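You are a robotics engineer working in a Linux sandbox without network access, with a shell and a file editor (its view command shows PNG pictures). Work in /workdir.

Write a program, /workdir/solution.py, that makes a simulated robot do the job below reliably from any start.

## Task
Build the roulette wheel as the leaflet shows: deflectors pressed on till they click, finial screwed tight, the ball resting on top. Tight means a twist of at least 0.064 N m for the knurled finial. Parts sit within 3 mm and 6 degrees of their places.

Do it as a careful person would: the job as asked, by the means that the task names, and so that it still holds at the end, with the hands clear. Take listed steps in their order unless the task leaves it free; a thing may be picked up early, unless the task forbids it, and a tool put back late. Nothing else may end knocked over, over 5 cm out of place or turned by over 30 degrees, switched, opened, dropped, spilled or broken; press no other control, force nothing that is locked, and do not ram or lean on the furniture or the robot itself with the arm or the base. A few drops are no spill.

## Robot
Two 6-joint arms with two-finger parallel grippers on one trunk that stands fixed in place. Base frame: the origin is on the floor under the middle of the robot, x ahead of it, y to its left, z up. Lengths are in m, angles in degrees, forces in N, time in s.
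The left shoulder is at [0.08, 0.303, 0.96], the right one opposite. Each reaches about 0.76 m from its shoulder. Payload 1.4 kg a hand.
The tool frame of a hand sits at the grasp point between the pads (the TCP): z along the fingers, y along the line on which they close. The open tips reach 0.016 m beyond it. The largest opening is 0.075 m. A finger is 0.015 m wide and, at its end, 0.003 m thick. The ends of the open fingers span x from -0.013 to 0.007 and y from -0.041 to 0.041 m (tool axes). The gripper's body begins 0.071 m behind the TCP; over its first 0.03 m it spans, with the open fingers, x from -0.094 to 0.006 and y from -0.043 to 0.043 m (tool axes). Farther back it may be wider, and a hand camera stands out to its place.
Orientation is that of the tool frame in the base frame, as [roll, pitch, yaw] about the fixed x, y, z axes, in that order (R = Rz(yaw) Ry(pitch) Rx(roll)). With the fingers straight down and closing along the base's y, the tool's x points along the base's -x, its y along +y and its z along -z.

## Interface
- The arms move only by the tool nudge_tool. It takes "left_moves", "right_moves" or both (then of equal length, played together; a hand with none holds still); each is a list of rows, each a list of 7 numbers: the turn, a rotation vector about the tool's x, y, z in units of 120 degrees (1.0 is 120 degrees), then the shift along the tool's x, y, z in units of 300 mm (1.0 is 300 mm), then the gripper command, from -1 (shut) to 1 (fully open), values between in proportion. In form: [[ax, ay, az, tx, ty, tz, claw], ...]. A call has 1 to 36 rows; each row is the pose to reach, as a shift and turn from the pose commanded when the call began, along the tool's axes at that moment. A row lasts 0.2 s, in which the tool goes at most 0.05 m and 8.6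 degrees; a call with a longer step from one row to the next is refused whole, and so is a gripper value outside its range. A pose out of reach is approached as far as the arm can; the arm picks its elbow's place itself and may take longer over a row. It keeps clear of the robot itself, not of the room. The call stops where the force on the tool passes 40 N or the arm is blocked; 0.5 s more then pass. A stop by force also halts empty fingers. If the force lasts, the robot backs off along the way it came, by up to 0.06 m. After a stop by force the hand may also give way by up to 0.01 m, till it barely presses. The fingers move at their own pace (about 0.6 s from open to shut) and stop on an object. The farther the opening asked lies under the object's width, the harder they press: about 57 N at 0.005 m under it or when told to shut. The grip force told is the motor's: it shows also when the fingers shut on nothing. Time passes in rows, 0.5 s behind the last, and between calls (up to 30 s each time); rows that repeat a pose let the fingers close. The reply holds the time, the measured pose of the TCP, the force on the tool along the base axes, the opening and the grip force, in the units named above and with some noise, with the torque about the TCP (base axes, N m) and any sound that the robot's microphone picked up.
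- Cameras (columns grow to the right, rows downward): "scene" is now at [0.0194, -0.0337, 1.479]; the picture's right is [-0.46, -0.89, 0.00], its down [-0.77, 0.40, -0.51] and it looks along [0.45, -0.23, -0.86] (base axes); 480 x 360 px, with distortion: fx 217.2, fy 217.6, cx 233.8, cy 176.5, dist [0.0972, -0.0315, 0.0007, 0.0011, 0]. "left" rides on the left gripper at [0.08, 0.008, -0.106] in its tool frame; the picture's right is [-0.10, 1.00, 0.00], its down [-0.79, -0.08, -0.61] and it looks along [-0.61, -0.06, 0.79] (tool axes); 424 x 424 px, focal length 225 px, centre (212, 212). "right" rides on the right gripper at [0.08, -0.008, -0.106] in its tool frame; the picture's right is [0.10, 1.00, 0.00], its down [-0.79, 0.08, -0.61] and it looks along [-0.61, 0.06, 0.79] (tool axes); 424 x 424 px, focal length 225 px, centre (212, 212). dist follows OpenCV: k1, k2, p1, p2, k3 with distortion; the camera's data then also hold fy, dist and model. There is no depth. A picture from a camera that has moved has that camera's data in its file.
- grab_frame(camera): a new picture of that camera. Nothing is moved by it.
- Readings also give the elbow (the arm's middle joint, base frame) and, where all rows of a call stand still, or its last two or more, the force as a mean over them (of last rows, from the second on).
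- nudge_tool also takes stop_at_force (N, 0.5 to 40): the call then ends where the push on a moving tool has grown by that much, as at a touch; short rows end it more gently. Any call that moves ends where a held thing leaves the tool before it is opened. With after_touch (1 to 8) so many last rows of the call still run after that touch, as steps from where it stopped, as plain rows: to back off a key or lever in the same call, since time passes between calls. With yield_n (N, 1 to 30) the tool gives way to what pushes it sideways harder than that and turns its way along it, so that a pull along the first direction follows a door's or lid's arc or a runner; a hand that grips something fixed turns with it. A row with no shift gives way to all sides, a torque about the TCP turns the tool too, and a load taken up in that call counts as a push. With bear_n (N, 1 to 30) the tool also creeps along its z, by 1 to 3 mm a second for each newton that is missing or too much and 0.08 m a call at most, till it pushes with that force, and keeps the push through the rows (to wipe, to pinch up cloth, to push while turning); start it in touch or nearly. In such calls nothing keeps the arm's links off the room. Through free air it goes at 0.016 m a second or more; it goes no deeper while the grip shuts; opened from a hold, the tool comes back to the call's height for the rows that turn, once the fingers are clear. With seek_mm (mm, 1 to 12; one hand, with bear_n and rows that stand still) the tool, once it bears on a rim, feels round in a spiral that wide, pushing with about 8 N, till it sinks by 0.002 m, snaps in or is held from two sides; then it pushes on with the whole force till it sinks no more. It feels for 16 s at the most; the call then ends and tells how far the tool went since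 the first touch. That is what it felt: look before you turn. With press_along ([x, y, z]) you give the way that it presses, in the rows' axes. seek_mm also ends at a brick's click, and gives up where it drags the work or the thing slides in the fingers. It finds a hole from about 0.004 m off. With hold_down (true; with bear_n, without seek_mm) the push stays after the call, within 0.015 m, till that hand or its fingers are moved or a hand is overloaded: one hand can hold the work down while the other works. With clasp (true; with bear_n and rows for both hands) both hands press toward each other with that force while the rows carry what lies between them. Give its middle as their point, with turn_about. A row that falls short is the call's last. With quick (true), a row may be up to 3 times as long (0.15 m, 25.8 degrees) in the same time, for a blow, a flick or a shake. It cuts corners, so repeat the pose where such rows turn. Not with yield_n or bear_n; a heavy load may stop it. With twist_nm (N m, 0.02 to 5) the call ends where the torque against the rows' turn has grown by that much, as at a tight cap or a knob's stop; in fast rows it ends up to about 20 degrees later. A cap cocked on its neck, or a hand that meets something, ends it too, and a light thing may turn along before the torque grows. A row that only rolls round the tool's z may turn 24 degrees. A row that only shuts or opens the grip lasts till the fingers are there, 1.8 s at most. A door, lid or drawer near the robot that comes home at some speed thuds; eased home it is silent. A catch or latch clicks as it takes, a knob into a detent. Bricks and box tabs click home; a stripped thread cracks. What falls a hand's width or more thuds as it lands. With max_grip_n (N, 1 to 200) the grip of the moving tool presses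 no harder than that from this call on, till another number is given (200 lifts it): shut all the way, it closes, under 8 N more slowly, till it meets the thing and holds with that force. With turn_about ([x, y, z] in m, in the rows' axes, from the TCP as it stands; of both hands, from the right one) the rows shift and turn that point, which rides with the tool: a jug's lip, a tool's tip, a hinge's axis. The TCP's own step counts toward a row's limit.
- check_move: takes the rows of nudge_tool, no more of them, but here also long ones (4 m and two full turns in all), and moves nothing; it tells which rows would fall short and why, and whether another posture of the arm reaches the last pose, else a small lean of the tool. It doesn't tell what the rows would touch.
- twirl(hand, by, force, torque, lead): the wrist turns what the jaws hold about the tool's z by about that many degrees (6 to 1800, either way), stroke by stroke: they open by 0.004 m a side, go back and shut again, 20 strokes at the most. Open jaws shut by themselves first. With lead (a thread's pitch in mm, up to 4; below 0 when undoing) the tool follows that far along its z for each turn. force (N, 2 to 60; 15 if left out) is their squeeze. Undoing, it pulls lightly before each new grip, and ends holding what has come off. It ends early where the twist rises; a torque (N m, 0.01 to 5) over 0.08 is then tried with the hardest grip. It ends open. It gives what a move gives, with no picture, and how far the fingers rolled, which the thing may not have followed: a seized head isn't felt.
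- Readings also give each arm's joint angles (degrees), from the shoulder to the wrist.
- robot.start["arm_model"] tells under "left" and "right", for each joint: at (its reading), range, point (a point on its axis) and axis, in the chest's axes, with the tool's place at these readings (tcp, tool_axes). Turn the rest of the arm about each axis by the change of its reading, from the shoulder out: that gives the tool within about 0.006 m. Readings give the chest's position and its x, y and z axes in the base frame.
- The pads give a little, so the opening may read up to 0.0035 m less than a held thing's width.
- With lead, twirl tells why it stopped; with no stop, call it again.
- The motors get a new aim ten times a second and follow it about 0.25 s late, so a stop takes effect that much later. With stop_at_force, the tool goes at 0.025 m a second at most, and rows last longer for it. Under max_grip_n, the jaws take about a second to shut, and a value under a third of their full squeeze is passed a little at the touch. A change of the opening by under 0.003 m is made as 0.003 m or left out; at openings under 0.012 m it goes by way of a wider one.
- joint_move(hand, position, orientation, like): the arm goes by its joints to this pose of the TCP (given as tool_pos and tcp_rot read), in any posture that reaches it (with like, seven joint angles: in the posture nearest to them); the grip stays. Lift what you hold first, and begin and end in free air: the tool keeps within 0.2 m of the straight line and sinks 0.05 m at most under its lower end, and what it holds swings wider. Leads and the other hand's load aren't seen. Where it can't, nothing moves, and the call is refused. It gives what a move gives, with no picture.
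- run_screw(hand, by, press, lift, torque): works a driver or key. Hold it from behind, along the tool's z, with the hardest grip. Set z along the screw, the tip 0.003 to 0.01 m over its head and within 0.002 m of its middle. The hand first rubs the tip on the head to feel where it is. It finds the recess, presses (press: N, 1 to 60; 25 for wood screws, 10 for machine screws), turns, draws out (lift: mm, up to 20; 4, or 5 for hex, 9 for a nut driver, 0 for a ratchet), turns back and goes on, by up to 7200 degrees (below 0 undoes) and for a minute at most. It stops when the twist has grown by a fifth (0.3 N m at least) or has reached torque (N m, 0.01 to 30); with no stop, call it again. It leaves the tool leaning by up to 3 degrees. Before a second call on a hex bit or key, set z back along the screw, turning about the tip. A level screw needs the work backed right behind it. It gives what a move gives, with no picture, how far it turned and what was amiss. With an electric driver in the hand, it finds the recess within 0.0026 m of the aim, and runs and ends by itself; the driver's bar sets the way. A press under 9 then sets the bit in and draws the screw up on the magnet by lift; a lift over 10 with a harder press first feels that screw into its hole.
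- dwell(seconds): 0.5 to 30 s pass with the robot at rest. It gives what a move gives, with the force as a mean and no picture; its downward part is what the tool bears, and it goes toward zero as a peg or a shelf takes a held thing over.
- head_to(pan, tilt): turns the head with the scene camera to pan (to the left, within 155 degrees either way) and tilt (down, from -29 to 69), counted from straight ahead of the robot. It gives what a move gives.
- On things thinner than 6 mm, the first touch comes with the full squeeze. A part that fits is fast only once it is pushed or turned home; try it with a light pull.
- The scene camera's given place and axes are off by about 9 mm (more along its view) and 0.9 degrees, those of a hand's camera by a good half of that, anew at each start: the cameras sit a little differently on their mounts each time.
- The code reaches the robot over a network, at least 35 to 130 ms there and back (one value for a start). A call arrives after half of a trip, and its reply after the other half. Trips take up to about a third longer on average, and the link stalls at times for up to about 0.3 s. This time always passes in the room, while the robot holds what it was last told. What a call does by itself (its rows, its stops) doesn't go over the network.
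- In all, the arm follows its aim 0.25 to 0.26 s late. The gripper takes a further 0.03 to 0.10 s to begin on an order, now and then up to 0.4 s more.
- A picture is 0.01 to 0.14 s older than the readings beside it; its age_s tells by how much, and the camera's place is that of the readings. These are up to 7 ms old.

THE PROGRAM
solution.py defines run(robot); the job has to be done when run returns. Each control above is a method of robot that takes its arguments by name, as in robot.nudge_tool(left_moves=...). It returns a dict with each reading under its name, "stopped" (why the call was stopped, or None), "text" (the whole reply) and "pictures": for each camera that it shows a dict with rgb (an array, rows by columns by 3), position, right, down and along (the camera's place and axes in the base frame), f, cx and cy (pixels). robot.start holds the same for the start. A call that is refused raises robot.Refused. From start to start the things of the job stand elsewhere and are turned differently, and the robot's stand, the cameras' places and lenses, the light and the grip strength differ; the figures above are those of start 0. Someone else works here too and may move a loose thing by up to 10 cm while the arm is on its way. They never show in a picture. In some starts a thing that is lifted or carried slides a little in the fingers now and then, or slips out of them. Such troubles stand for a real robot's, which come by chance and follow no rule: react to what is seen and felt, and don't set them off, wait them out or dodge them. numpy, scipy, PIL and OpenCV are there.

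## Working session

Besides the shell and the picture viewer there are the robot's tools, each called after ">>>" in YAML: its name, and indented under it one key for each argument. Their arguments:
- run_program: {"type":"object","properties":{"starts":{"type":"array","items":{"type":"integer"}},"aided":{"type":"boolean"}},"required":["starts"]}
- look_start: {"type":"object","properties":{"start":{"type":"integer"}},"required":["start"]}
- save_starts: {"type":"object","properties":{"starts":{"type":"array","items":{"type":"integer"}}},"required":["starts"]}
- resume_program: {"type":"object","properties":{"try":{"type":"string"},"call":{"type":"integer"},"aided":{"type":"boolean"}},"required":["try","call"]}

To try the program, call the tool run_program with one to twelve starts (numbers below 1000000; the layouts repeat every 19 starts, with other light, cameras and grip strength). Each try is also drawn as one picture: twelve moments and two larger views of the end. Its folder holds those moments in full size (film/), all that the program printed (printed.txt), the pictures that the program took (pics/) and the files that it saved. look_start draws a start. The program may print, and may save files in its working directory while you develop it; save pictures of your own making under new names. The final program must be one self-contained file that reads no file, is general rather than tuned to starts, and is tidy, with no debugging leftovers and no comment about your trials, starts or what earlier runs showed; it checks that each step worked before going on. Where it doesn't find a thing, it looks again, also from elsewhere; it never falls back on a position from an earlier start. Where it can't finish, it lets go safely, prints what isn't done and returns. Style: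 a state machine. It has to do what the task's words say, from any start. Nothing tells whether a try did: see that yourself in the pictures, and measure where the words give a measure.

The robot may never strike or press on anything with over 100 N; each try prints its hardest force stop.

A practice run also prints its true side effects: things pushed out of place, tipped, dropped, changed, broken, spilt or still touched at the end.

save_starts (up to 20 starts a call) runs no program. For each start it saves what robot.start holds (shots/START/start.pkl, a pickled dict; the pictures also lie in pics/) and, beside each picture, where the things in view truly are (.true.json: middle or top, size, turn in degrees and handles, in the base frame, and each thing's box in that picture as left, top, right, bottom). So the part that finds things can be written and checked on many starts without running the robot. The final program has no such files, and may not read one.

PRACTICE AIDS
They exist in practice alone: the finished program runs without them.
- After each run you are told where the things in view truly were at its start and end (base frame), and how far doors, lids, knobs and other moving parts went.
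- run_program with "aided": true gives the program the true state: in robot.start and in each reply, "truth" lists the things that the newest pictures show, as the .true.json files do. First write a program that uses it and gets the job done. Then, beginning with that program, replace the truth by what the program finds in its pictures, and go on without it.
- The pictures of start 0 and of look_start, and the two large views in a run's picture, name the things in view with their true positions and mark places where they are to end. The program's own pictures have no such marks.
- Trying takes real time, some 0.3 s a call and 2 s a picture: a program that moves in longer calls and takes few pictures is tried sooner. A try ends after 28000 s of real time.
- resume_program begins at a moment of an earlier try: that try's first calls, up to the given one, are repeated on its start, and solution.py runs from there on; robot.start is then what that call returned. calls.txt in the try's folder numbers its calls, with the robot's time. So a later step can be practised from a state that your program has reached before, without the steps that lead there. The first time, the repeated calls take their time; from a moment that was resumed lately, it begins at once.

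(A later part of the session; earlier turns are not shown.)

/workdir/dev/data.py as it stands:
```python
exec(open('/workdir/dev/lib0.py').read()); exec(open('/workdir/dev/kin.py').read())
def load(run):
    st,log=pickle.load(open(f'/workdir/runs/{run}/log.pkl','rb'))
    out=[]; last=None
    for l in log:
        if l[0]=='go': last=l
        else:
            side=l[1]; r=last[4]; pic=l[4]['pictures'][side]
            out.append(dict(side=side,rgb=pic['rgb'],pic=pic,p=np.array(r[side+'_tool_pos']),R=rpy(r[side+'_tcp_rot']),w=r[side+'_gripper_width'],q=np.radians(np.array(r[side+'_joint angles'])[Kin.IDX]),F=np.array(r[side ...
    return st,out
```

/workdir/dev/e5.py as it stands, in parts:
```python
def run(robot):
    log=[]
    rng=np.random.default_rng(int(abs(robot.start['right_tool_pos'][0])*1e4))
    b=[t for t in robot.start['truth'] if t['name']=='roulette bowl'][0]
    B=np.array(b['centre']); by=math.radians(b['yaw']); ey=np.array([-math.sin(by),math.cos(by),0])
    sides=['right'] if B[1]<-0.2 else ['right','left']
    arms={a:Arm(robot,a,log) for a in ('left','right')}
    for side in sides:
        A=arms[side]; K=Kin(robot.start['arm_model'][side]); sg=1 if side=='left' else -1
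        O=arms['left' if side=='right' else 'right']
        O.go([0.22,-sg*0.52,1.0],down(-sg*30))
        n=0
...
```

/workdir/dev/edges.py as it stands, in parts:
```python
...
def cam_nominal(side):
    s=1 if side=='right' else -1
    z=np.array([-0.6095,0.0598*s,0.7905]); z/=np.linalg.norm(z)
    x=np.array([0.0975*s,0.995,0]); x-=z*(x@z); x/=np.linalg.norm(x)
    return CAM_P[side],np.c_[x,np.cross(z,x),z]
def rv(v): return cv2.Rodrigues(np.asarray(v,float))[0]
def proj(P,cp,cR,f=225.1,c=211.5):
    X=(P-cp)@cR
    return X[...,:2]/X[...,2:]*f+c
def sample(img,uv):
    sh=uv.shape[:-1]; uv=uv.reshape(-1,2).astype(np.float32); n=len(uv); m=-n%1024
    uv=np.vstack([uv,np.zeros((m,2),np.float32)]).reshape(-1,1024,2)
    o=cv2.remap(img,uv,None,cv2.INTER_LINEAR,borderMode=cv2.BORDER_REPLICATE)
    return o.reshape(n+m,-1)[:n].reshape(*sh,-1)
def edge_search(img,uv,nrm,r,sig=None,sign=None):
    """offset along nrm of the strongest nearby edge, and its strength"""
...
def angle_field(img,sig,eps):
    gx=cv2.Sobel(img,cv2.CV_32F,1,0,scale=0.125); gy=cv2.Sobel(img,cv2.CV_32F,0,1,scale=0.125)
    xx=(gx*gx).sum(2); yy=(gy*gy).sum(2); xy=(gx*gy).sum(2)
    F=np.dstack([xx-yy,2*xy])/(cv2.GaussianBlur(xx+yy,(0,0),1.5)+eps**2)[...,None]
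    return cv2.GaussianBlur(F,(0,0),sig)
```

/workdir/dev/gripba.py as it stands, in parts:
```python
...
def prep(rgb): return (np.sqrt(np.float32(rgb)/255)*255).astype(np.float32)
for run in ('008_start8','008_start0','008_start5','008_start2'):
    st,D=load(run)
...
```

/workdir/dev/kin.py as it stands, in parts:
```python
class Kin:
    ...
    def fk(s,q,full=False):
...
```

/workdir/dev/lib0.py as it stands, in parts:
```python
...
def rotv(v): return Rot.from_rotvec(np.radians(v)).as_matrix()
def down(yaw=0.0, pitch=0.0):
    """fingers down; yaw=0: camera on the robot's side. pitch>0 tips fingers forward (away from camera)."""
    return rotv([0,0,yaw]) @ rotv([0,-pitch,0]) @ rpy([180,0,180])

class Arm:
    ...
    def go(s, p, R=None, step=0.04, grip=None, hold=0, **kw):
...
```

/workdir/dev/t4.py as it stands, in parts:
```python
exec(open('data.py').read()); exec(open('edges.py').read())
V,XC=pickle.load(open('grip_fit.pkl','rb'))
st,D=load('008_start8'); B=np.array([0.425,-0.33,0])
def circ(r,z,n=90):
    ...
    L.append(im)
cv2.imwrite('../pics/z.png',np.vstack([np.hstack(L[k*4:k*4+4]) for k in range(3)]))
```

View /workdir/pics/z.png

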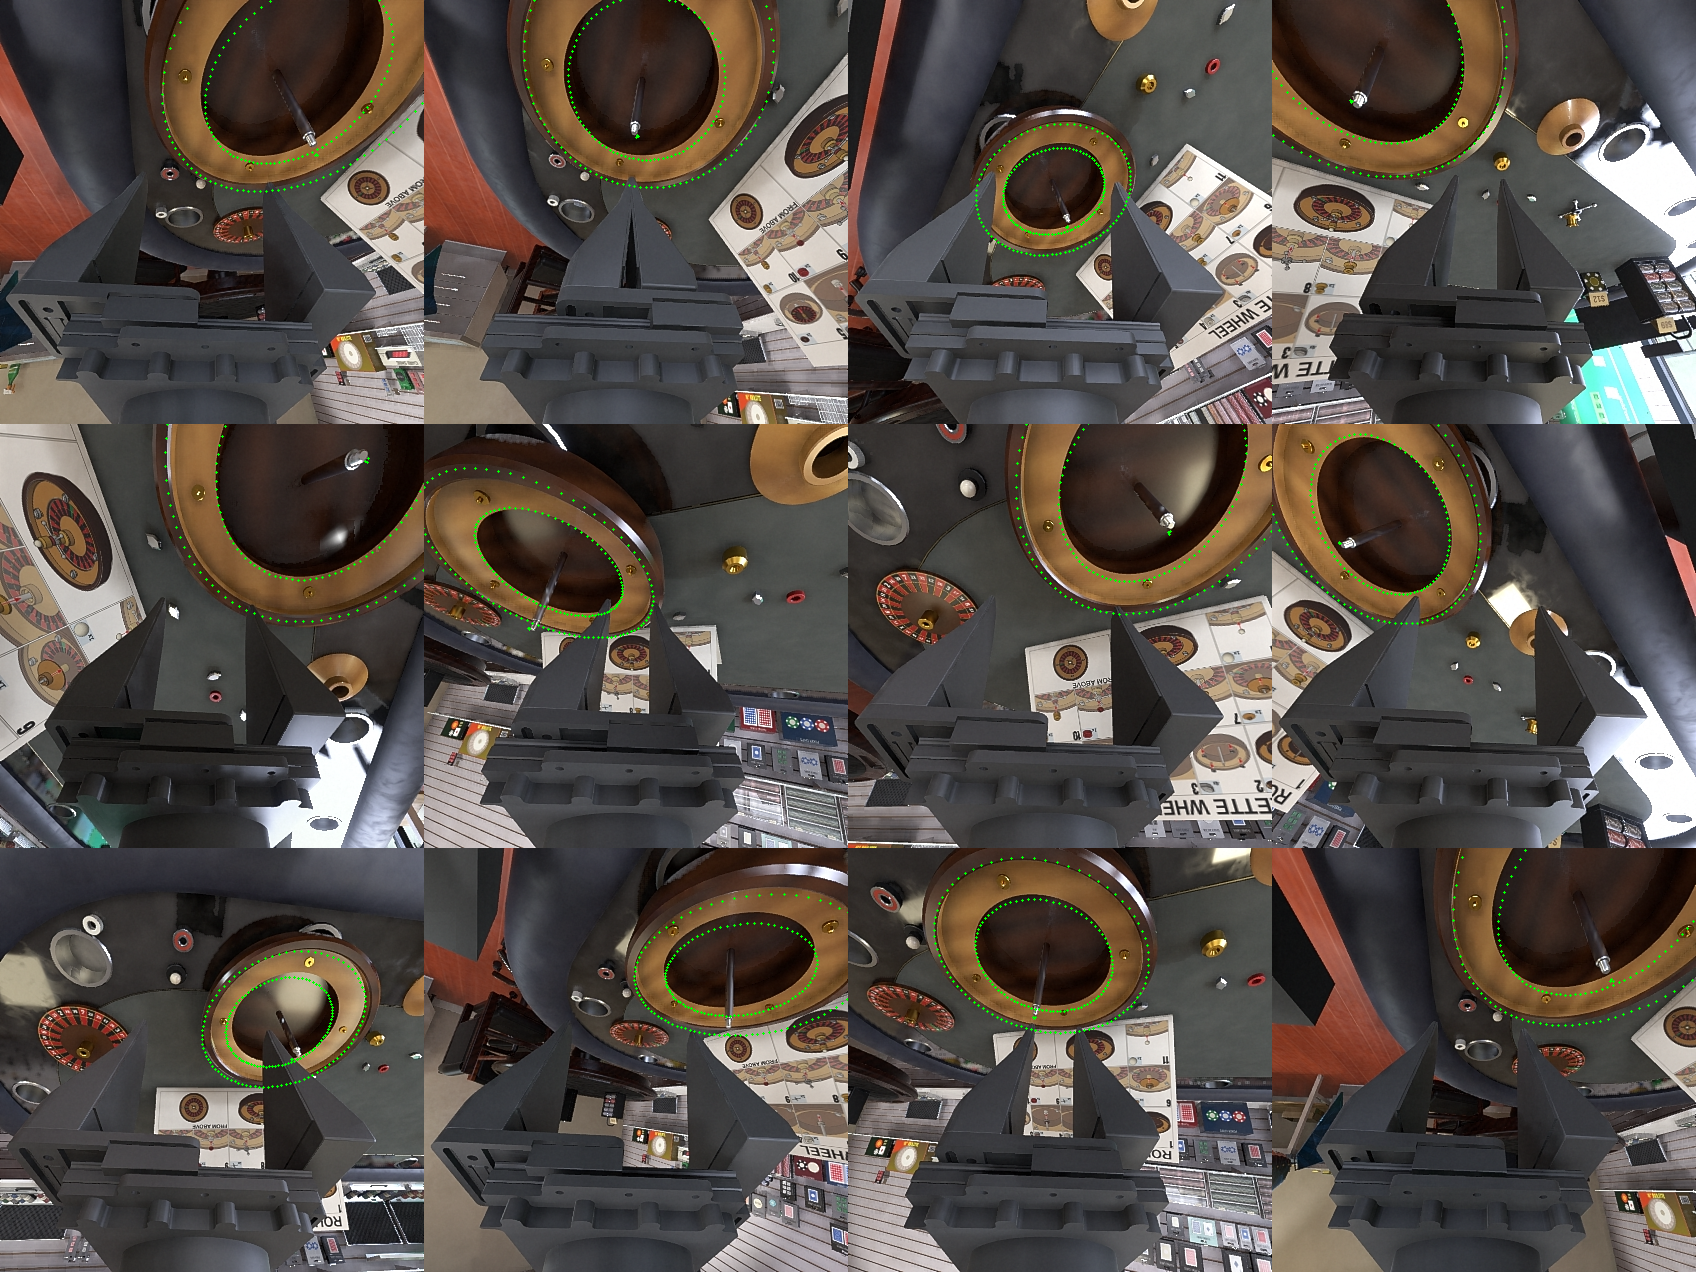

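```bash
cd /workdir/dev && cat >> edges.py <<'EOF'
FINGER=np.array([[6,-0.3,16],[6,2.8,16],[-6,-0.3,16],[-6,2.8,16],[6,23,-48],[6,23,-66],[6,3,-66],[-75,3,-66],[-60,23,-66]])*1e-3
BODY=np.array([[x,y,z] for x in(6,-94) for y in(-46,46) for z in(-60,-100)])*1e-3
def grip_mask(cp,cR,w,pad=3):
    m=np.zeros((424,424),np.uint8)
    for P in [(FINGER+[0,w/2,0])*[1,s,1] for s in(1,-1)]+[BODY]:
        cv2.fillConvexPoly(m,cv2.convexHull(np.int32(np.round(proj(P,cp,cR)))),1)
    return cv2.dilate(m,np.ones((2*pad+1,2*pad+1),np.uint8))
def prep(rgb): return np.float32(rgb)
def circle(r,z,n,c=(0,0)):
    a=np.linspace(0,2*np.pi,n,endpoint=False)
    return np.c_[c[0]+r*np.cos(a),c[1]+r*np.sin(a),np.full(n,z)],np.c_[-np.sin(a),np.cos(a),0*a]
def normals(P,T,cp,cR):
    uv=proj(P,cp,cR); t=proj(P+T*1e-4,cp,cR)-uv; t/=np.linalg.norm(t,axis=1)[:,None]+1e-12; return uv,np.c_[t[:,1],-t[:,0]]
def free(mask,uv):
    i=np.int32(np.round(uv)); ok=(i.min(-1)>2)&(i.max(-1)<421); i=np.clip(i,0,423)
    return ok&(mask[i[...,1],i[...,0]]==0)
EOF
cat > bowlba.py <<'EOF'
exec(open('data.py').read()); exec(open('edges.py').read())
from scipy.optimize import least_squares
V,XC=pickle.load(open('grip_fit.pkl','rb'))
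views=[]
for run in ('008_start8','008_start0','008_start5','008_start2'):
    st,D=load(run); b=[t for t in st['truth'] if t['name']=='roulette bowl'][0]
    B=np.r_[b['centre'][:2],0.735]; RB=rotv([0,0,b['yaw']])
    for d in D:
        x=XC[(run,d['side'])]; cp,cR=cam_nominal(d['side']); cp=cp+x[:3]; cR=rv(x[3:])@cR
        d.update(run=run,mp=cp,mR=cR,B=B,RB=RB,mask=grip_mask(cp,cR,d['w']),img=prep(d['rgb']),x=np.zeros(6)); views.append(d)
def cam(d,x):  # in the bowl's frame; x: shift and turn about the TCP
    R=rv(x[3:])@d['R']; return d['RB'].T@(d['p']+x[:3]+R@d['mp']-d['B']),d['RB'].T@R@d['mR']
G=np.array([88,48,124,62,104,53,5.5])*1e-3
def model(G):
    L=[circle(G[0],G[1],72),circle(G[2],G[3],72)]+[circle(G[6],G[5],12,G[4]*np.array(c)) for c in((1,0),(0,1),(-1,0),(0,-1))]
    return np.vstack([l[0] for l in L]),np.vstack([l[1] for l in L]),np.repeat(range(6),[72,72,12,12,12,12])
def vis(P,S,cp,G):
    d=cp-P; t=(G[3]-P[:,2])/d[:,2]; r=np.linalg.norm(P[:,:2]+t[:,None]*d[:,:2],axis=1)
    return (S==1)|(r<G[2]-0.002)
def measure(d,G,r,pegs):
    P,T,S=model(G); c=cam(d,d['x']); uv,n=normals(P,T,*c)
    ok=free(d['mask'],uv)&vis(P,S,c[0],G)&((S<2)|pegs)&(((P-c[0])@c[1])[:,2]>0.02)
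    out=np.sign(((proj(P*[1.01,1.01,1],*c)-uv)*n).sum(1)); sign=np.where(S==0,out,np.where(S==1,-out,0))
    o,s=edge_search(d['img'],uv,n,r,sign=sign); ok&=s>np.where(S<2,15,8)
    return uv+o[:,None]*n,n,ok
def res(d,x,G,m):
    P,T,S=model(G); return np.r_[((proj(P,*cam(d,x))-m[0])*m[1]).sum(1)*m[2]/0.3,x/np.r_[[0.01]*3,[0.06]*3]]
def fit(d,G,steps):
    for r,pegs in steps:
        m=measure(d,G,r,pegs); s=least_squares(lambda x:res(d,x,G,m),d['x'],loss='cauchy',f_scale=max(1,r/2),x_scale=0.01,max_nfev=10); d['x']=s.x
    d['m']=m; d['res']=s.fun; d['J']=s.jac
def pegturn(d,G):
    F=angle_field(d['img'],0.8,2.0); P,T,S=model(G); best=(-9,None); c=cam(d,d['x'])
    for a in np.arange(-8,8.01,0.25):
        Ra=rotv([0,0,a]); uv,n=normals(P[S>1]@Ra.T,T[S>1]@Ra.T,*c); f=sample(F,uv)
        sc=((f[:,0]*(n[:,0]**2-n[:,1]**2)+f[:,1]*2*n[:,0]*n[:,1])*free(d['mask'],uv)).sum()
        if sc>best[0]: best=(sc,a)
    Ra=rotv([0,0,-best[1]]); x=d['x']
    d['x']=np.r_[Ra@(d['p']+x[:3]-d['B'])+d['B']-d['p'],cv2.Rodrigues(Ra@rv(x[3:]))[0].ravel()]
for d in views: fit(d,G,[(25,False),(12,False),(6,False),(3,False)])
for it in range(6):
    pegs=it>0
    for d in views:
        if it in(1,2,3): pegturn(d,G)
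        fit(d,G,[(3,pegs),(2,pegs)])
    # Schur step on the geometry
    H=np.zeros((7,7)); g=np.zeros(7)
    for d in views:
        r0=res(d,d['x'],G,d['m']); w=1/np.sqrt(1+r0**2); w[-6:]=1
        Jg=np.array([(res(d,d['x'],G+1e-5*e,d['m'])-r0)/1e-5 for e in np.eye(7)]).T*w[:,None]
        Jx=np.array([(res(d,d['x']+1e-5*e,G,d['m'])-r0)/1e-5 for e in np.eye(6)]).T*w[:,None]
        Jg=Jg-Jx@np.linalg.lstsq(Jx,Jg,rcond=None)[0]; H+=Jg.T@Jg; g+=Jg.T@(r0*w)
    G=G-np.linalg.solve(H+np.eye(7)/0.01**2,g)
    print(it,np.round(G*1e3,2),np.median(np.abs(np.concatenate([d['res'][:-6][d['m'][2]] for d in views])))*0.3)
L=[]
for d in views[::11][:16]:
    im=cv2.resize(d['rgb'][...,::-1],None,fx=1,fy=1); P,T,S=model(G)
    for u,ok in zip(proj(P,*cam(d,d['x'])),d['m'][2]):
        if ok: im[int(round(u[1])),int(round(u[0]))]=(0,255,0)
    cv2.circle(im,tuple(np.int32(np.round(proj(np.array([0,0,0.124]),*cam(d,d['x']))))),1,(0,0,255),-1)
    L.append(im[:300])
cv2.imwrite('../pics/z.png',np.vstack([np.hstack(L[k*4:k*4+4]) for k in range(4)]))
for d in views: d.pop('img'); d.pop('mask')
pickle.dump((G,views),open('bowl_fit.pkl','wb'))
for d in views[::3]: print(d['run'],d['side'],np.round(np.degrees(d['q'])),np.round(d['x'][:3]*1e3,1),np.round(np.degrees(d['x'][3:]),1),d['m'][2].sum())
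EOF
time python3 bowlba.py
```

```text
0 [ 88.27  46.05 124.83  62.11 104.    53.     5.5 ] 0.22204601021448714
1 [ 88.18  45.21 124.89  62.22 104.15  52.16   5.51] 0.28764582848606207
2 [ 87.9   45.15 124.61  62.8  104.03  52.06   5.51] 0.2353479364951921
3 [ 87.7   44.99 124.39  63.   103.93  51.82   5.53] 0.1820559257278713
4 [ 87.61  45.1  124.28  63.26 103.91  51.8    5.55] 0.1539555825305274
5 [ 87.55  45.2  124.2   63.42 103.9   51.76   5.58] 0.1483473716523728
008_start8 right [ -4.  -8. 126.  51. 108.  76.] [ 0.3 -1.   4.2] [ 0.3 -2.2 -1.8] 137
008_start8 right [  4.  14.  95.  64.  76. -29.] [-1.9 -3.5  4.7] [ 0.4 -0.8 -1.7] 99
008_start8 right [-17.  29.  76.  69.  92.   2.] [-1.4 -0.8  2.9] [-0.2 -1.8 -1.8] 109
008_start8 right [ 23. -14. 126.  69. 127.  78.] [-0.6  0.7  2.4] [ 1.  -2.7 -1.2] 179
008_start8 right [ 28.  10.  97.  70. 113. 111.] [ 27.6 -38.8  -4.2] [ 3.6 -0.6 -6.1] 97
008_start8 right [ -7.   8. 113.  51. 106.  18.] [0.2 0.7 2.8] [ 0.1 -2.2 -1.6] 154
008_start8 right [-18.  37.  70.  80.  80. -60.] [-0.2 -2.3  2.5] [-0.6 -1.3 -1.7] 156
008_start8 right [ 31.  20.  86.  77. 100. -16.] [-2.6  2.5  1.7] [ 0.6 -2.1 -1.8] 110
008_start8 right [-16.  28.  86.  58.  88.  26.] [0.4 1.  4.1] [-0.5 -1.3 -1. ] 102
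008_start8 right [-22.  -1. 116.  67.  70. -86.] [  2.2 -18.4   6.3] [3.2 0.3 0.9] 142
008_start8 right [ 15.  13. 110.  50. 102. -81.] [-3.  -0.2  3.6] [ 0.3 -2.  -1.9] 132
008_start8 right [-4. 42. 63. 77. 79. 82.] [-0.3 -0.   3.6] [-0.2 -1.1 -0.8] 138
008_start8 right [ -3.  16. 103.  56.  93. -23.] [-1.1 -1.1  3.2] [ 0.2 -1.6 -1.8] 151
008_start8 right [ 26.  18.  92.  68. 108. -52.] [-3.   0.5  2.6] [ 0.8 -1.9 -1.8] 129
008_start8 right [-13.  23.  91.  62. 104.  15.] [ 0.8 -0.3  2.7] [-0.3 -1.9 -1.7] 100
008_start0 right [-26.  16. 103.  60.  71.  45.] [ 4.7 -0.7  2.6] [ 2.   1.9 -6.1] 144
008_start0 right [ -3. -16. 121.  49.  87. -27.] [-2.8  1.2 -1.4] [ 3.3  0.7 -5.7] 168
008_start0 right [-24.  29.  79.  83.  77. -91.] [-3.8 -1.2  1.6] [ 1.   1.7 -6.5] 160
008_start0 right [-36.  20. 102.  69.  78.  93.] [ 4.9 -3.3 -0.3] [ 0.6  1.5 -6.2] 94
008_start0 right [-18.   3. 119.  49.  88.   2.] [ 0.7  2.7 -0.1] [ 1.9 -0.  -6.6] 127
008_start0 right [  4.  -0. 103.  73.  96.  82.] [ 3.3 -3.   0.5] [ 0.6 -0.2 -6.4] 170
008_start0 right [ 20.  19.  91.  59. 109.  40.] [ 2.5 -2.5 -0.8] [ 1.6 -0.6 -5.9] 149
008_start0 right [-16.   6. 112.  46.  63. -34.] [-1.5  2.2  1.8] [ 3.2  2.7 -5.3] 101
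008_start0 right [-21.  24.  90.  77.  81. -92.] [-3.6 -0.6  2.1] [ 0.6  1.4 -6.6] 142
008_start0 right [-11.   6. 105.  51. 104.  61.] [ 18.6   7.8 -14.7] [-2.6  0.4 -8.4] 90
008_start0 right [-33.  10.  98.  54.  71. -45.] [-1.9  3.3 -1.3] [ 4.2  0.9 -5.7] 152
008_start0 right [-16.  45.  48.  83.  87.  13.] [1.9 0.6 1.4] [ 1.3  0.8 -6.6] 104
008_start0 right [  4.   3. 122.  18. 105.  31.] [-27.5  -3.4  -0.7] [ 3.9  0.2 15. ] 73
008_start0 right [-14.  29.  86.  67.  98.  66.] [ 4.9 -1.7  1.1] [ 0.8 -0.4 -6.2] 139
008_start0 right [-16.  29.  91.  60.  77.  51.] [ 5.  -1.2  2.4] [ 1.2  1.8 -6.1] 135
008_start5 right [  3.   0. 103.  64. 101. 102.] [-0.3  1.5  3.6] [-0.1 -0.9  0.6] 171
008_start5 right [-12.  36.  72.  74.  77.  12.] [ 5.6 -6.  -0.5] [ 0.9 -0.4 -0.7] 94
008_start5 right [ -9.  27.  79.  75.  86. -40.] [ 0.5 -1.5  1.6] [ 0.8 -2.   0. ] 136
008_start5 right [-16.   1. 126.  22.  77. -42.] [2.  0.5 4.1] [ 0.1 -1.1  1.2] 84
008_start5 right [-16.  27.  80.  67.  85. -10.] [ 17.5 -11.5 -17.7] [6.  0.4 4.2] 90
008_start5 right [-11.  20.  94.  68.  96. -11.] [ 1.1 -0.2  0.9] [ 0.7 -2.   0.7] 158
008_start5 right [-28.  22.  92.  66.  73.  60.] [ -3.  -15.2  -1.1] [ 3.  -1.8 -1.1] 131
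008_start5 right [ -4.  31.  78.  70.  82. -37.] [2.5 0.3 0.7] [ 0.3 -1.1  0.6] 99
008_start5 right [  6.  28.  72.  81.  96. -96.] [-0.6 -0.8  2. ] [ 1.6 -0.9  0.2] 156
008_start5 right [ -4.  20. 104.  68.  91.  -7.] [ 2.3 -0.3 -0.1] [ 0.8 -2.1  0.5] 146
008_start5 right [-35.  14.  96.  74.  77.  58.] [-0.4 -3.9  1.4] [-0.6 -1.9  0.6] 128
008_start5 right [ -3. -11. 135.  34. 116.  45.] [ 0.4 -1.1  3. ] [ 0.6 -1.4  1. ] 103
008_start5 right [  8. -17. 132.  45. 112.  43.] [-0.7  0.2  3.2] [ 0.5 -1.5  0.3] 176
008_start5 right [-29.   0. 114.  57.  62. -43.] [ 0.1 -2.3  2.8] [ 0.1 -1.9  0.4] 151
008_start2 right [ 56.  33.  69.  73. 129.  89.] [ 2.5 -7.2 -4.4] [ 2.4  0.2 -5.1] 190
008_start2 right [21. 35. 71. 45. 85. 10.] [-3.  -3.1 -0.3] [ 3.1  3.4 -4.9] 150
008_start2 right [ 46.  13. 102.  39.  89. -28.] [ 30.6 -10.8   7. ] [-8.9  6.9 10.3] 78
008_start2 right [ 32.  39.  56.  71.  95. -62.] [ -4.7 -10.1  -3.1] [ 2.1  2.5 -5.9] 138
008_start2 right [ 46.  51.  38.  78. 107.  46.] [ 0.2 -6.2 -2.9] [ 1.5  1.7 -5.6] 154
008_start2 right [36.  9. 94. 60. 94. 55.] [-2.1 -2.7  1.6] [ 1.6  2.6 -5.8] 176
008_start2 right [27. 27. 79. 50. 83.  3.] [-4.3 -4.1  0.1] [ 2.3  3.4 -5.1] 171
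008_start2 right [ 13.  29.  83.  66.  64. -71.] [-3.3 -7.   3.2] [ 1.   4.1 -5. ] 167
008_start2 right [  1.   4. 120.  22.  73. -32.] [140.5  -6.5 -10.3] [ 4.3  3.  25.4] 127
008_start2 left [16. 32. 62. 86. 85. 18.] [-1.6 -0.9  2.3] [-0.1 -1.5 -0. ] 137
008_start2 left [ 33.  -2. 112.  45.  77. -12.] [-1.7  2.1  5. ] [-0.2 -1.   0.2] 183
008_start2 left [ 30.  10. 113.  21.  86. -12.] [ 32.4   0.4 -11.4] [-1.  -1.6 -9.3] 109
008_start2 left [ 40.   4. 100.  49.  82.  12.] [-3.4 -0.2  4.6] [-0.1 -1.   0.1] 187
008_start2 left [ 23.  10. 101.  54.  85.  -1.] [ 26.6   7.9 -19.2] [-2.7 -1.8 -3.2] 127
008_start2 left [ 39.  42.  66.  59.  84. -90.] [-0.1  0.5  4.2] [-0.4 -0.9  0.1] 117
008_start2 left [ 53.  20.  99.  47. 126.  80.] [-3.8 -2.7  3.3] [-0.5 -0.8  0.5] 179
008_start2 left [ 27.  47.  42.  80.  92. -73.] [-5.1  0.8  3. ] [-0.8 -0.8  2.6] 131
008_start2 left [ 14.  22.  95.  53.  69. -83.] [-0.5  1.1  4.3] [-0.2 -1.1 -0.1] 137
real	1m23.712s
user	1m20.575s
sys	0m3.223s
```

View /workdir/pics/z.png

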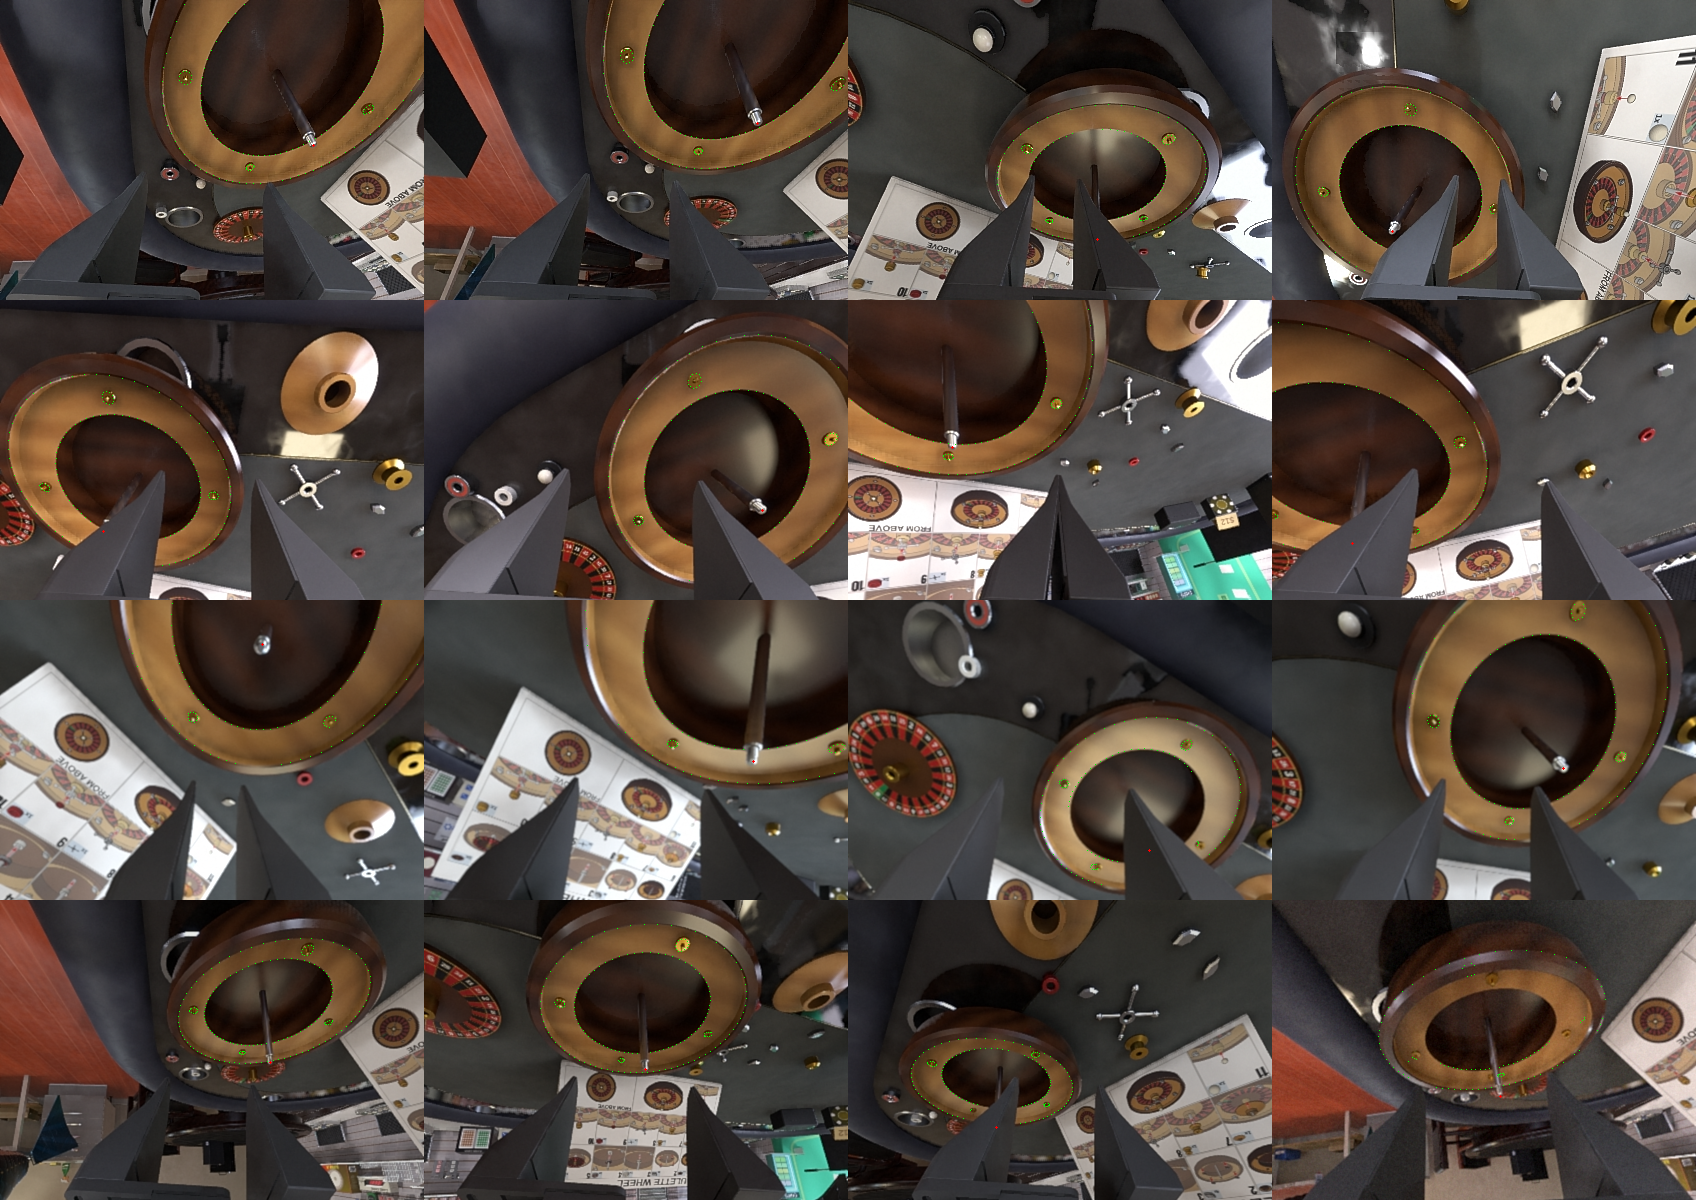

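```bash
cd /workdir/dev && cat > errfit.py <<'EOF'
exec(open('data.py').read()); exec(open('edges.py').read())
from scipy.optimize import least_squares
np.set_printoptions(linewidth=200,suppress=True,precision=2)
G,views=pickle.load(open('bowl_fit.pkl','rb'))
for run,side in sorted({(d['run'],d['side']) for d in views}):
    st=pickle.load(open(f'../runs/{run}/log.pkl','rb'))[0]; K=Kin(st['arm_model'][side])
    E=[d for d in views if d['run']==run and d['side']==side]
    med=np.median([d['x'] for d in E],0)
    E=[d for d in E if np.abs(d['x'][:3]-med[:3]).max()<0.009 and np.median(np.abs(d['res'][:-6][d['m'][2]]))<0.8 and d['m'][2][144:].sum()>18]
    for d in E:
        p,R,J,P=K.fk(d['q'],True); d['Jk']=J; d['P']=P
        w=1/np.sqrt(1+d['res']**2); 
        d['C']=np.linalg.inv(d['J'].T@d['J'])
    def feats(d,mode):
        J=d['Jk']; A=[J]
        if 't' in mode: A.append(np.block([[d['R'],0*d['R']],[0*d['R'],d['R']]]))
        if 'b' in mode: A.append(np.eye(6))
        if 'g' in mode:
            P=d['P']; ax=J[3:].T; ms=[(P[1]+P[2])/2,(P[2]+P[3])/2,P[4],(P[5]*2+d['p'])/3]; m=[1.4,1.0,0.8,0.9]; first=[1,2,3,5]
            tau=np.array([sum(mi*9.81*np.cross(c-P[j],[0,0,-1])@ax[j] for c,mi,f in zip(ms,m,first) if f>=j) for j in range(6)])
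            A.append((J*tau)[:,1:5])
        return np.hstack(A)
    print(run,side,len(E),'meas sd',np.median([np.sqrt(np.diag(d['C'])) for d in E],0)*np.r_[[1e3]*3,[57.3]*3])
    for mode in ('','b','t','g','bg','tbg'):
        W=np.r_[[1/0.5e-3]*3,[1/0.004]*3]
        A=np.vstack([feats(d,mode)*W[:,None] for d in E]); y=np.concatenate([d['x']*W for d in E])
        A=np.vstack([A,np.eye(A.shape[1])/0.05]); y=np.r_[y,np.zeros(A.shape[1])]
        s=least_squares(lambda c:A@c-y,np.zeros(A.shape[1]),lambda c:A,loss='soft_l1')
        r=s.fun[:6*len(E)].reshape(-1,6)/W*np.r_[[1e3]*3,[57.3]*3]
        print('  %-4s'%mode,'mad',np.median(np.abs(r),0)*1.48,'dq',np.degrees(s.x[:6]),s.x[6:]*1e3)
EOF
python3 errfit.py
```

```text
008_start0 right 38 meas sd [0.39 0.33 0.34 0.11 0.1  0.11]
       mad [1.21 2.4  1.33 0.41 0.21 0.25] dq [-0.8   0.5  -0.71  0.79 -0.74  5.79] []
  b    mad [1.17 0.64 0.92 0.26 0.2  0.26] dq [-0.83  0.16  0.06  1.29 -0.41  5.91] [  5.96  -0.5    1.4    3.38 -16.85   3.2 ]
  t    mad [1.45 1.55 1.37 0.31 0.25 0.27] dq [-0.81  0.49 -0.52  0.79 -0.77  2.89] [-1.7   2.41 -0.48 -1.28 -4.51 50.53]
  g    mad [1.02 2.47 0.91 0.43 0.21 0.23] dq [-0.76  0.78 -2.51  0.78 -0.64  5.82] [ -0.43   5.16   1.79 -14.83]
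  bg   mad [0.69 0.72 0.96 0.23 0.13 0.26] dq [-0.8  -0.24  0.85  1.27 -0.43  5.81] [  6.76  -0.72   0.57   3.67 -17.95   1.03   0.55  -2.59  11.76  10.73]
  tbg  mad [0.56 0.71 0.8  0.17 0.14 0.25] dq [-0.83 -0.47  0.69  1.22 -0.46  2.93] [ -0.22   2.    -0.75   0.19  -3.76  52.23   6.62  -0.42  -0.81   4.04 -12.58   3.6    0.69  -1.92  10.11   4.02]
008_start2 left 18 meas sd [0.4  0.4  0.38 0.09 0.08 0.12]
       mad [1.31 2.12 1.72 0.23 0.26 0.17] dq [ 0.26 -1.12  0.9  -0.62  0.33  0.21] []
  b    mad [0.86 1.27 0.55 0.16 0.11 0.2 ] dq [ 0.11  0.41 -1.24  0.13 -0.07  0.13] [-5.74  3.28  0.58  3.87 -8.22  1.82]
  t    mad [0.81 1.01 1.94 0.28 0.17 0.18] dq [ 0.26 -0.63  0.67 -0.76  0.26  0.07] [ 1.38 -0.24 -2.88 -3.86 -2.98 -1.95]
  g    mad [1.56 1.94 0.54 0.3  0.31 0.16] dq [ 0.27 -2.52  1.72 -1.05  0.3   0.23] [ 2.3  -2.27 10.02 21.  ]
  bg   mad [0.62 1.61 0.39 0.08 0.12 0.2 ] dq [ 0.08  0.36 -0.64  0.21 -0.    0.1 ] [ -5.21   2.47  -0.56   0.38 -11.5    1.14   0.12  -2.69  11.54  11.04]
  tbg  mad [0.84 1.04 0.38 0.14 0.12 0.18] dq [ 0.06 -0.05  1.3  -0.43  0.05  0.09] [ 1.26 -0.13 -0.72 -1.82 -0.99 -1.19 -3.66  0.99  1.19 -0.41 -9.86 -0.99  0.48 -6.06 13.59  9.98]
008_start2 right 22 meas sd [0.27 0.38 0.32 0.08 0.08 0.12]
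       mad [0.89 1.63 1.11 0.3  0.27 0.23] dq [-1.4   0.17 -0.28  1.69 -1.69  5.01] []
  b    mad [1.12 0.97 0.77 0.1  0.19 0.17] dq [-0.83  0.56  0.06  1.39 -2.49  6.02] [  4.41  -6.03   4.46 -12.01 -17.53   1.98]
  t    mad [0.92 1.11 1.14 0.19 0.19 0.26] dq [-1.31  0.27 -0.69  2.08 -1.59  2.56] [ 0.53  1.26  0.95 -2.34 -3.78 44.64]
  g    mad [0.97 1.16 0.99 0.32 0.24 0.27] dq [-1.38 -0.07  1.79  1.42 -1.66  5.03] [  0.32  -5.6    4.56 -12.61]
  bg   mad [0.92 0.88 0.78 0.14 0.13 0.16] dq [-0.74  0.53  1.71  1.24 -2.57  5.89] [  5.77  -6.24   3.22 -10.23 -21.73  -1.99  -0.    -5.5   15.56   5.47]
  tbg  mad [0.95 0.58 0.73 0.1  0.12 0.17] dq [-0.6  -0.42  2.55  1.57 -2.52  3.08] [  1.57   1.96  -0.32   1.24  -3.56  55.45   8.57  -5.77   0.13 -13.47 -16.53   2.1    0.64  -7.58  14.77   5.65]
008_start5 right 30 meas sd [0.49 0.44 0.28 0.14 0.13 0.1 ]
       mad [1.38 1.38 1.04 0.48 0.52 0.26] dq [-0.44 -1.03  0.8  -1.13 -0.73 -0.77] []
  b    mad [0.79 0.8  0.48 0.38 0.5  0.26] dq [-0.27  0.08 -0.68 -0.45 -0.52 -0.51] [-4.22 -0.09 -0.28  2.81 -8.61  1.97]
  t    mad [1.16 1.49 0.96 0.25 0.47 0.31] dq [-0.43 -0.83  1.34 -1.7  -0.62 -0.39] [-0.94  0.15 -3.49 -2.12 -9.16 -6.48]
  g    mad [0.97 1.28 0.76 0.49 0.45 0.29] dq [-0.4  -2.25  1.18 -1.27 -0.65 -0.73] [ 2.4  -1.    9.04 21.28]
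  bg   mad [0.61 0.74 0.53 0.41 0.42 0.27] dq [-0.32 -0.39 -0.17 -0.53 -0.58 -0.36] [-3.4  -0.11 -0.53  1.02 -9.26  5.3   0.66 -1.21  9.37  7.57]
  tbg  mad [0.62 0.55 0.45 0.26 0.29 0.33] dq [-0.23 -0.06 -0.92 -0.8  -0.5  -0.38] [-0.27  0.19  1.88 -2.16 -7.72 -2.79 -4.72 -0.3   2.15  1.57 -4.04  0.63  0.29  1.09  9.54 12.51]
008_start8 right 34 meas sd [0.45 0.39 0.34 0.12 0.12 0.1 ]
       mad [1.18 1.5  1.27 0.19 0.23 0.21] dq [-0.11 -1.57  1.18 -1.08  0.07  1.71] []
  b    mad [0.84 0.96 0.5  0.18 0.2  0.2 ] dq [ 0.27 -0.14  0.23 -1.32  0.12  1.79] [-5.42 -2.61  3.7   1.59 -6.07 -4.77]
  t    mad [1.17 1.44 1.1  0.22 0.27 0.23] dq [-0.16 -1.19  1.76 -2.    0.1   0.87] [ 0.28  0.3  -4.85 -0.52 -1.5  14.07]
  g    mad [0.91 1.6  0.65 0.24 0.3  0.21] dq [-0.14 -2.62  1.92 -1.35  0.11  1.66] [ 2.13 -2.23 12.68 14.43]
  bg   mad [0.4  0.76 0.5  0.14 0.21 0.2 ] dq [ 0.32 -0.01  0.46 -1.08  0.15  1.89] [-5.16 -2.93  2.36  1.51 -9.58 -4.04 -0.12 -2.02 12.37  7.48]
  tbg  mad [0.43 0.61 0.37 0.15 0.18 0.21] dq [ 0.24 -0.17  0.82 -0.87  0.05  1.16] [ 0.2   0.46 -2.2   1.23  0.25 16.86 -4.35 -2.78 -0.24  0.45 -9.79  1.26  0.09 -3.19  9.93  1.84]
```

```bash
ls /workdir /workdir/dev /workdir/runs
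```

```text
/workdir:
dev
layouts.txt
pics
runs
shots
solution.py
start0

/workdir/dev:
bowl_fit.pkl
bowlba.py
data.py
e1.py
e2.py
e3.py
e4.py
e5.py
edges.py
errfit.py
grip_fit.pkl
grip_obs.pkl
gripba.py
gripba2.py
kin.py
lib0.py
t2.py
t3.py
t4.py
t_kin.py

/workdir/runs:
002_start1
003_start0
004_start0
005_start3
006_start0
007_start1
008_start0
008_start2
008_start5
008_start8
```

```bash
cd /workdir/dev && cat > e6.py <<'EOF'
def run(robot):
    log=[]
    np.set_printoptions(precision=1,suppress=True,linewidth=200)
    A=Arm(robot,'right',log)
    def show(t): print(t,'cmd',(A.cp-P)*1e3,'at',(A.p-P)*1e3,'rot',Rot.from_matrix(A.R@A.cR.T).as_rotvec(degrees=True),'F',A.F,A.rep['right_ft_torque'],A.rep['stopped'],A.rep['clock'])
    P=np.array([0.53,-0.12,0.80])
    A.go([0.4,-0.25,0.95],down(10,25)); A.go(P+[0,0,0.12],down(20,25)); A.go(P,grip=-1); show('arrive')
    for k in range(3): A.go(P); show('hold')
    for ax in range(3):
        for d in (0.5,1,1.5,2,3,4,3.5,3,2,1,0):
            A.go(P+np.eye(3)[ax]*d*1e-3); show('ax%d'%ax)
    # closed loop
    for t in ([5,3,-4],[0,0,0],[1,-1,0]):
        T=P+np.array(t)*1e-3; A.go(A.cp+T-A.p); show('to %s'%t)
        for k in range(4): A.go(A.cp+(T-A.p)*0.8); show('  fix')
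    for z in (0.77,0.76,0.756,0.753,0.75,0.747,0.744,0.741,0.738,0.735,0.741,0.747,0.753,0.77):
        A.go(np.r_[P[:2],z],step=0.005,hold=1); show('down')
    for f in (3,6,12):
        A.go(np.r_[P[:2],0.735],step=0.005,stop_at_force=f); show('stop %d'%f); print(A.rep['text'][:0])
        A.cp=A.p.copy()
        A.go(A.cp,hold=2); show('  still')
        A.go(np.r_[P[:2],0.775]); show('  up')
    A.go(np.r_[P[:2],0.755]); show('near')
    A.go(A.cp,hold=15,bear_n=5); show('bear'); print(A.rep['text'])
    A.cp=A.p.copy(); A.go(A.cp,hold=2); show('still')
    A.go(np.r_[P[:2],0.80]); show('up')
EOF
cat lib0.py kin.py e6.py > ../solution.py
```

```text
(no output)
```

>>> run_program:
  starts: [4]
  aided: true

```text
start 4: the program ran to its end; ended at 80 s after 81 calls; force stops 0; side effects: none; picture: runs/009_start4/film.png
truly, at the start (base frame, m): roulette bowl middle [0.363, -0.339, 0.797], turned -93.0 degrees; white spacer middle [0.286, -0.638, 0.741], turned -160.0 degrees; ball bearing middle [0.267, -0.579, 0.74], turned -45.0 degrees; numbered wheel middle [0.463, -0.694, 0.752], turned -60.0 degrees; wooden cone middle [0.464, -0.06, 0.749], turned -73.0 degrees; brass turret middle [0.315, -0.086, 0.747], turned -178.0 degrees; cross handle middle [0.594, -0.045, 0.74], turned 119.0 degrees; red collar middle [0.44, 0.036, 0.738], turned -97.0 degrees; roulette ball middle [0.295, -0.522, 0.753], turned -90.0 degrees; knurled finial middle [0.497, -0.157, 0.747], turned -26.0 degrees; diamond deflector middle [0.39, 0.034, 0.74], turned -121.0 degrees; diamond deflector middle [0.365, -0.117, 0.74], turned -111.0 degrees; diamond deflector middle [0.353, 0.169, 0.74], turned 51.0 degrees; diamond deflector middle [0.406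, 0.092, 0.74], turned 135.0 degrees; ball stand middle [0.295, -0.522, 0.741], turned -90.0 degrees; brown chip carrier middle [0.506, 0.72, 0.87], turned -60.0 degrees
truly, at the end (base frame, m): roulette bowl middle [0.363, -0.339, 0.797], turned -93.0 degrees; white spacer middle [0.286, -0.638, 0.741], turned -160.0 degrees; ball bearing middle [0.267, -0.579, 0.74], turned -45.0 degrees; numbered wheel middle [0.463, -0.694, 0.752], turned -60.0 degrees; wooden cone middle [0.464, -0.06, 0.749], turned -73.0 degrees; brass turret middle [0.315, -0.086, 0.747], turned -178.0 degrees; cross handle middle [0.594, -0.045, 0.74], turned 119.0 degrees; red collar middle [0.44, 0.036, 0.738], turned -97.0 degrees; knurled finial middle [0.497, -0.157, 0.747], turned -26.0 degrees; diamond deflector middle [0.39, 0.034, 0.74], turned -121.0 degrees; diamond deflector middle [0.353, 0.169, 0.74], turned 51.0 degrees; diamond deflector middle [0.406, 0.092, 0.74], turned 135.0 degrees; roulette leaflet middle [0.698, -0.339, 0.868], turned -84.0 degrees; brown chip carrier middle [0.506, 0.72, 0.87], turned -60.0 degrees
ked; the commanded pose now lies on the row's line, as far along as the tool got 66.8

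  still cmd [  1.2  -0.2 -50.4] at [  0.7   0.8 -50.3] rot [ 0.1 -0.4  0. ] F [ 0.3 -0.9  0.1] [-0.03, -0.02, -0.01] None 68.0
  up cmd [  0.   0. -25.] at [ -3.7  -1.  -30.5] rot [-0.1  0.3 -0.1] F [ 1.3  0.2 -0.3] [0.02, -0.03, 0.0] None 68.8
right cmd [ 0.5 -0.1  0.7] err mm [-0.3  0.5 13.8] rot err [ 0.1 -0.3  0. ] F [-2.6 -2.5  6.8] q [21.1 52.2  0.  84.5 18.1 90.5  1. ] None [] 71.1
stop 12 cmd [  0.   0. -65.] at [ -0.3   0.5 -51.2] rot [ 0.1 -0.3  0. ] F [-2.6 -2.5  6.8] [-0.04, 0.01, 0.06] None 71.1

  still cmd [ -0.3   0.5 -51.2] at [ -0.3   0.5 -51.1] rot [ 0.1 -0.3  0. ] F [-3.8 -0.8  6. ] [-0.01, 0.01, 0.01] None 72.3
right cmd [ 0.5 -0.1  0.8] err mm [ -4.7  -1.2 -21.5] rot err [-0.2  0.7  0. ] F [ 3.   0.1 -1.3] q [21.1 51.3  0.  84.6 19.8 90.5  1. ] None [] 73.1
  up cmd [  0.   0. -25.] at [ -4.7  -1.2 -46.5] rot [-0.2  0.7  0. ] F [ 3.   0.1 -1.3] [0.01, 0.02, -0.01] None 73.1
near cmd [  0.   0. -45.] at [  0.2   0.  -50.8] rot [ 0.1 -0.4 -0.1] F [-3.3 -1.1  5.5] [-0.05, 0.02, 0.03] None 73.9
bear cmd [  0.   0. -45.] at [  0.4   0.1 -51. ] rot [-0.  -0.  -0.1] F [-4.8 -2.5  5.9] [-0.01, -0.05, -0.03] None 77.7
clock: 77.7
left_tool_pos: [0.3146, 0.35, 0.9709]
left_tcp_rot: [179.3, -0.4, -179.9]
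left_force: [0.3, 0.0, 1.1]
left_mean force: [0.13, -0.12, 0.05]
left_ft_torque: [-0.04, 0.02, 0.0]
left_gripper_width: 0.075
left_gripper_force: 0.1
left_joint angles: [-9.1, 7.0, 0.0, 99.3, 74.0, 90.7, -9.0]
left_elbow: [0.111, 0.3078, 1.2218]
right_tool_pos: [0.5304, -0.1199, 0.749]
right_tcp_rot: [180.0, 25.0, -160.1]
right_force: [-4.8, -2.5, 5.9]
right_mean force: [-4.89, -2.02, 5.87]
right_ft_torque: [-0.01, -0.05, -0.03]
right_gripper_width: 0.0
right_gripper_force: 40.5
right_joint angles: [21.0, 52.5, 0.0, 83.8, 18.8, 90.5, 1.0]
right_elbow: [0.274, -0.2181, 1.1212]
right joints allow a turn about the tool's z of: [120.0, -120.0]
chest position: [-0.0003, -0.0001, 0.9602]
chest axes: [[1.0, 0.0, 0.0002], [0.0, 1.0, 0.0], [-0.0002, 0.0, 1.0]]
head pan, tilt: [-28.9, 56.1]
still cmd [  0.4   0.1 -51. ] at [  0.4   0.  -51. ] rot [-0.   0.1 -0.1] F [-5.5 -2.4  7.1] [-0.04, -0.03, 0.04] None 78.9
right cmd [ 0.5 -0.1  0.8] err mm [ -0.9  -2.1 -20.4] rot err [-0.2  0.5 -0.2] F [ 1.2  0.8 -0.7] q [20.9 48.9  0.  82.6 24.1 90.5  1. ] None [] 79.8
up cmd [0. 0. 0.] at [ -0.9  -2.1 -20.4] rot [-0.2  0.5 -0.2] F [ 1.2  0.8 -0.7] [0.01, -0.01, -0.03] None 79.8
```

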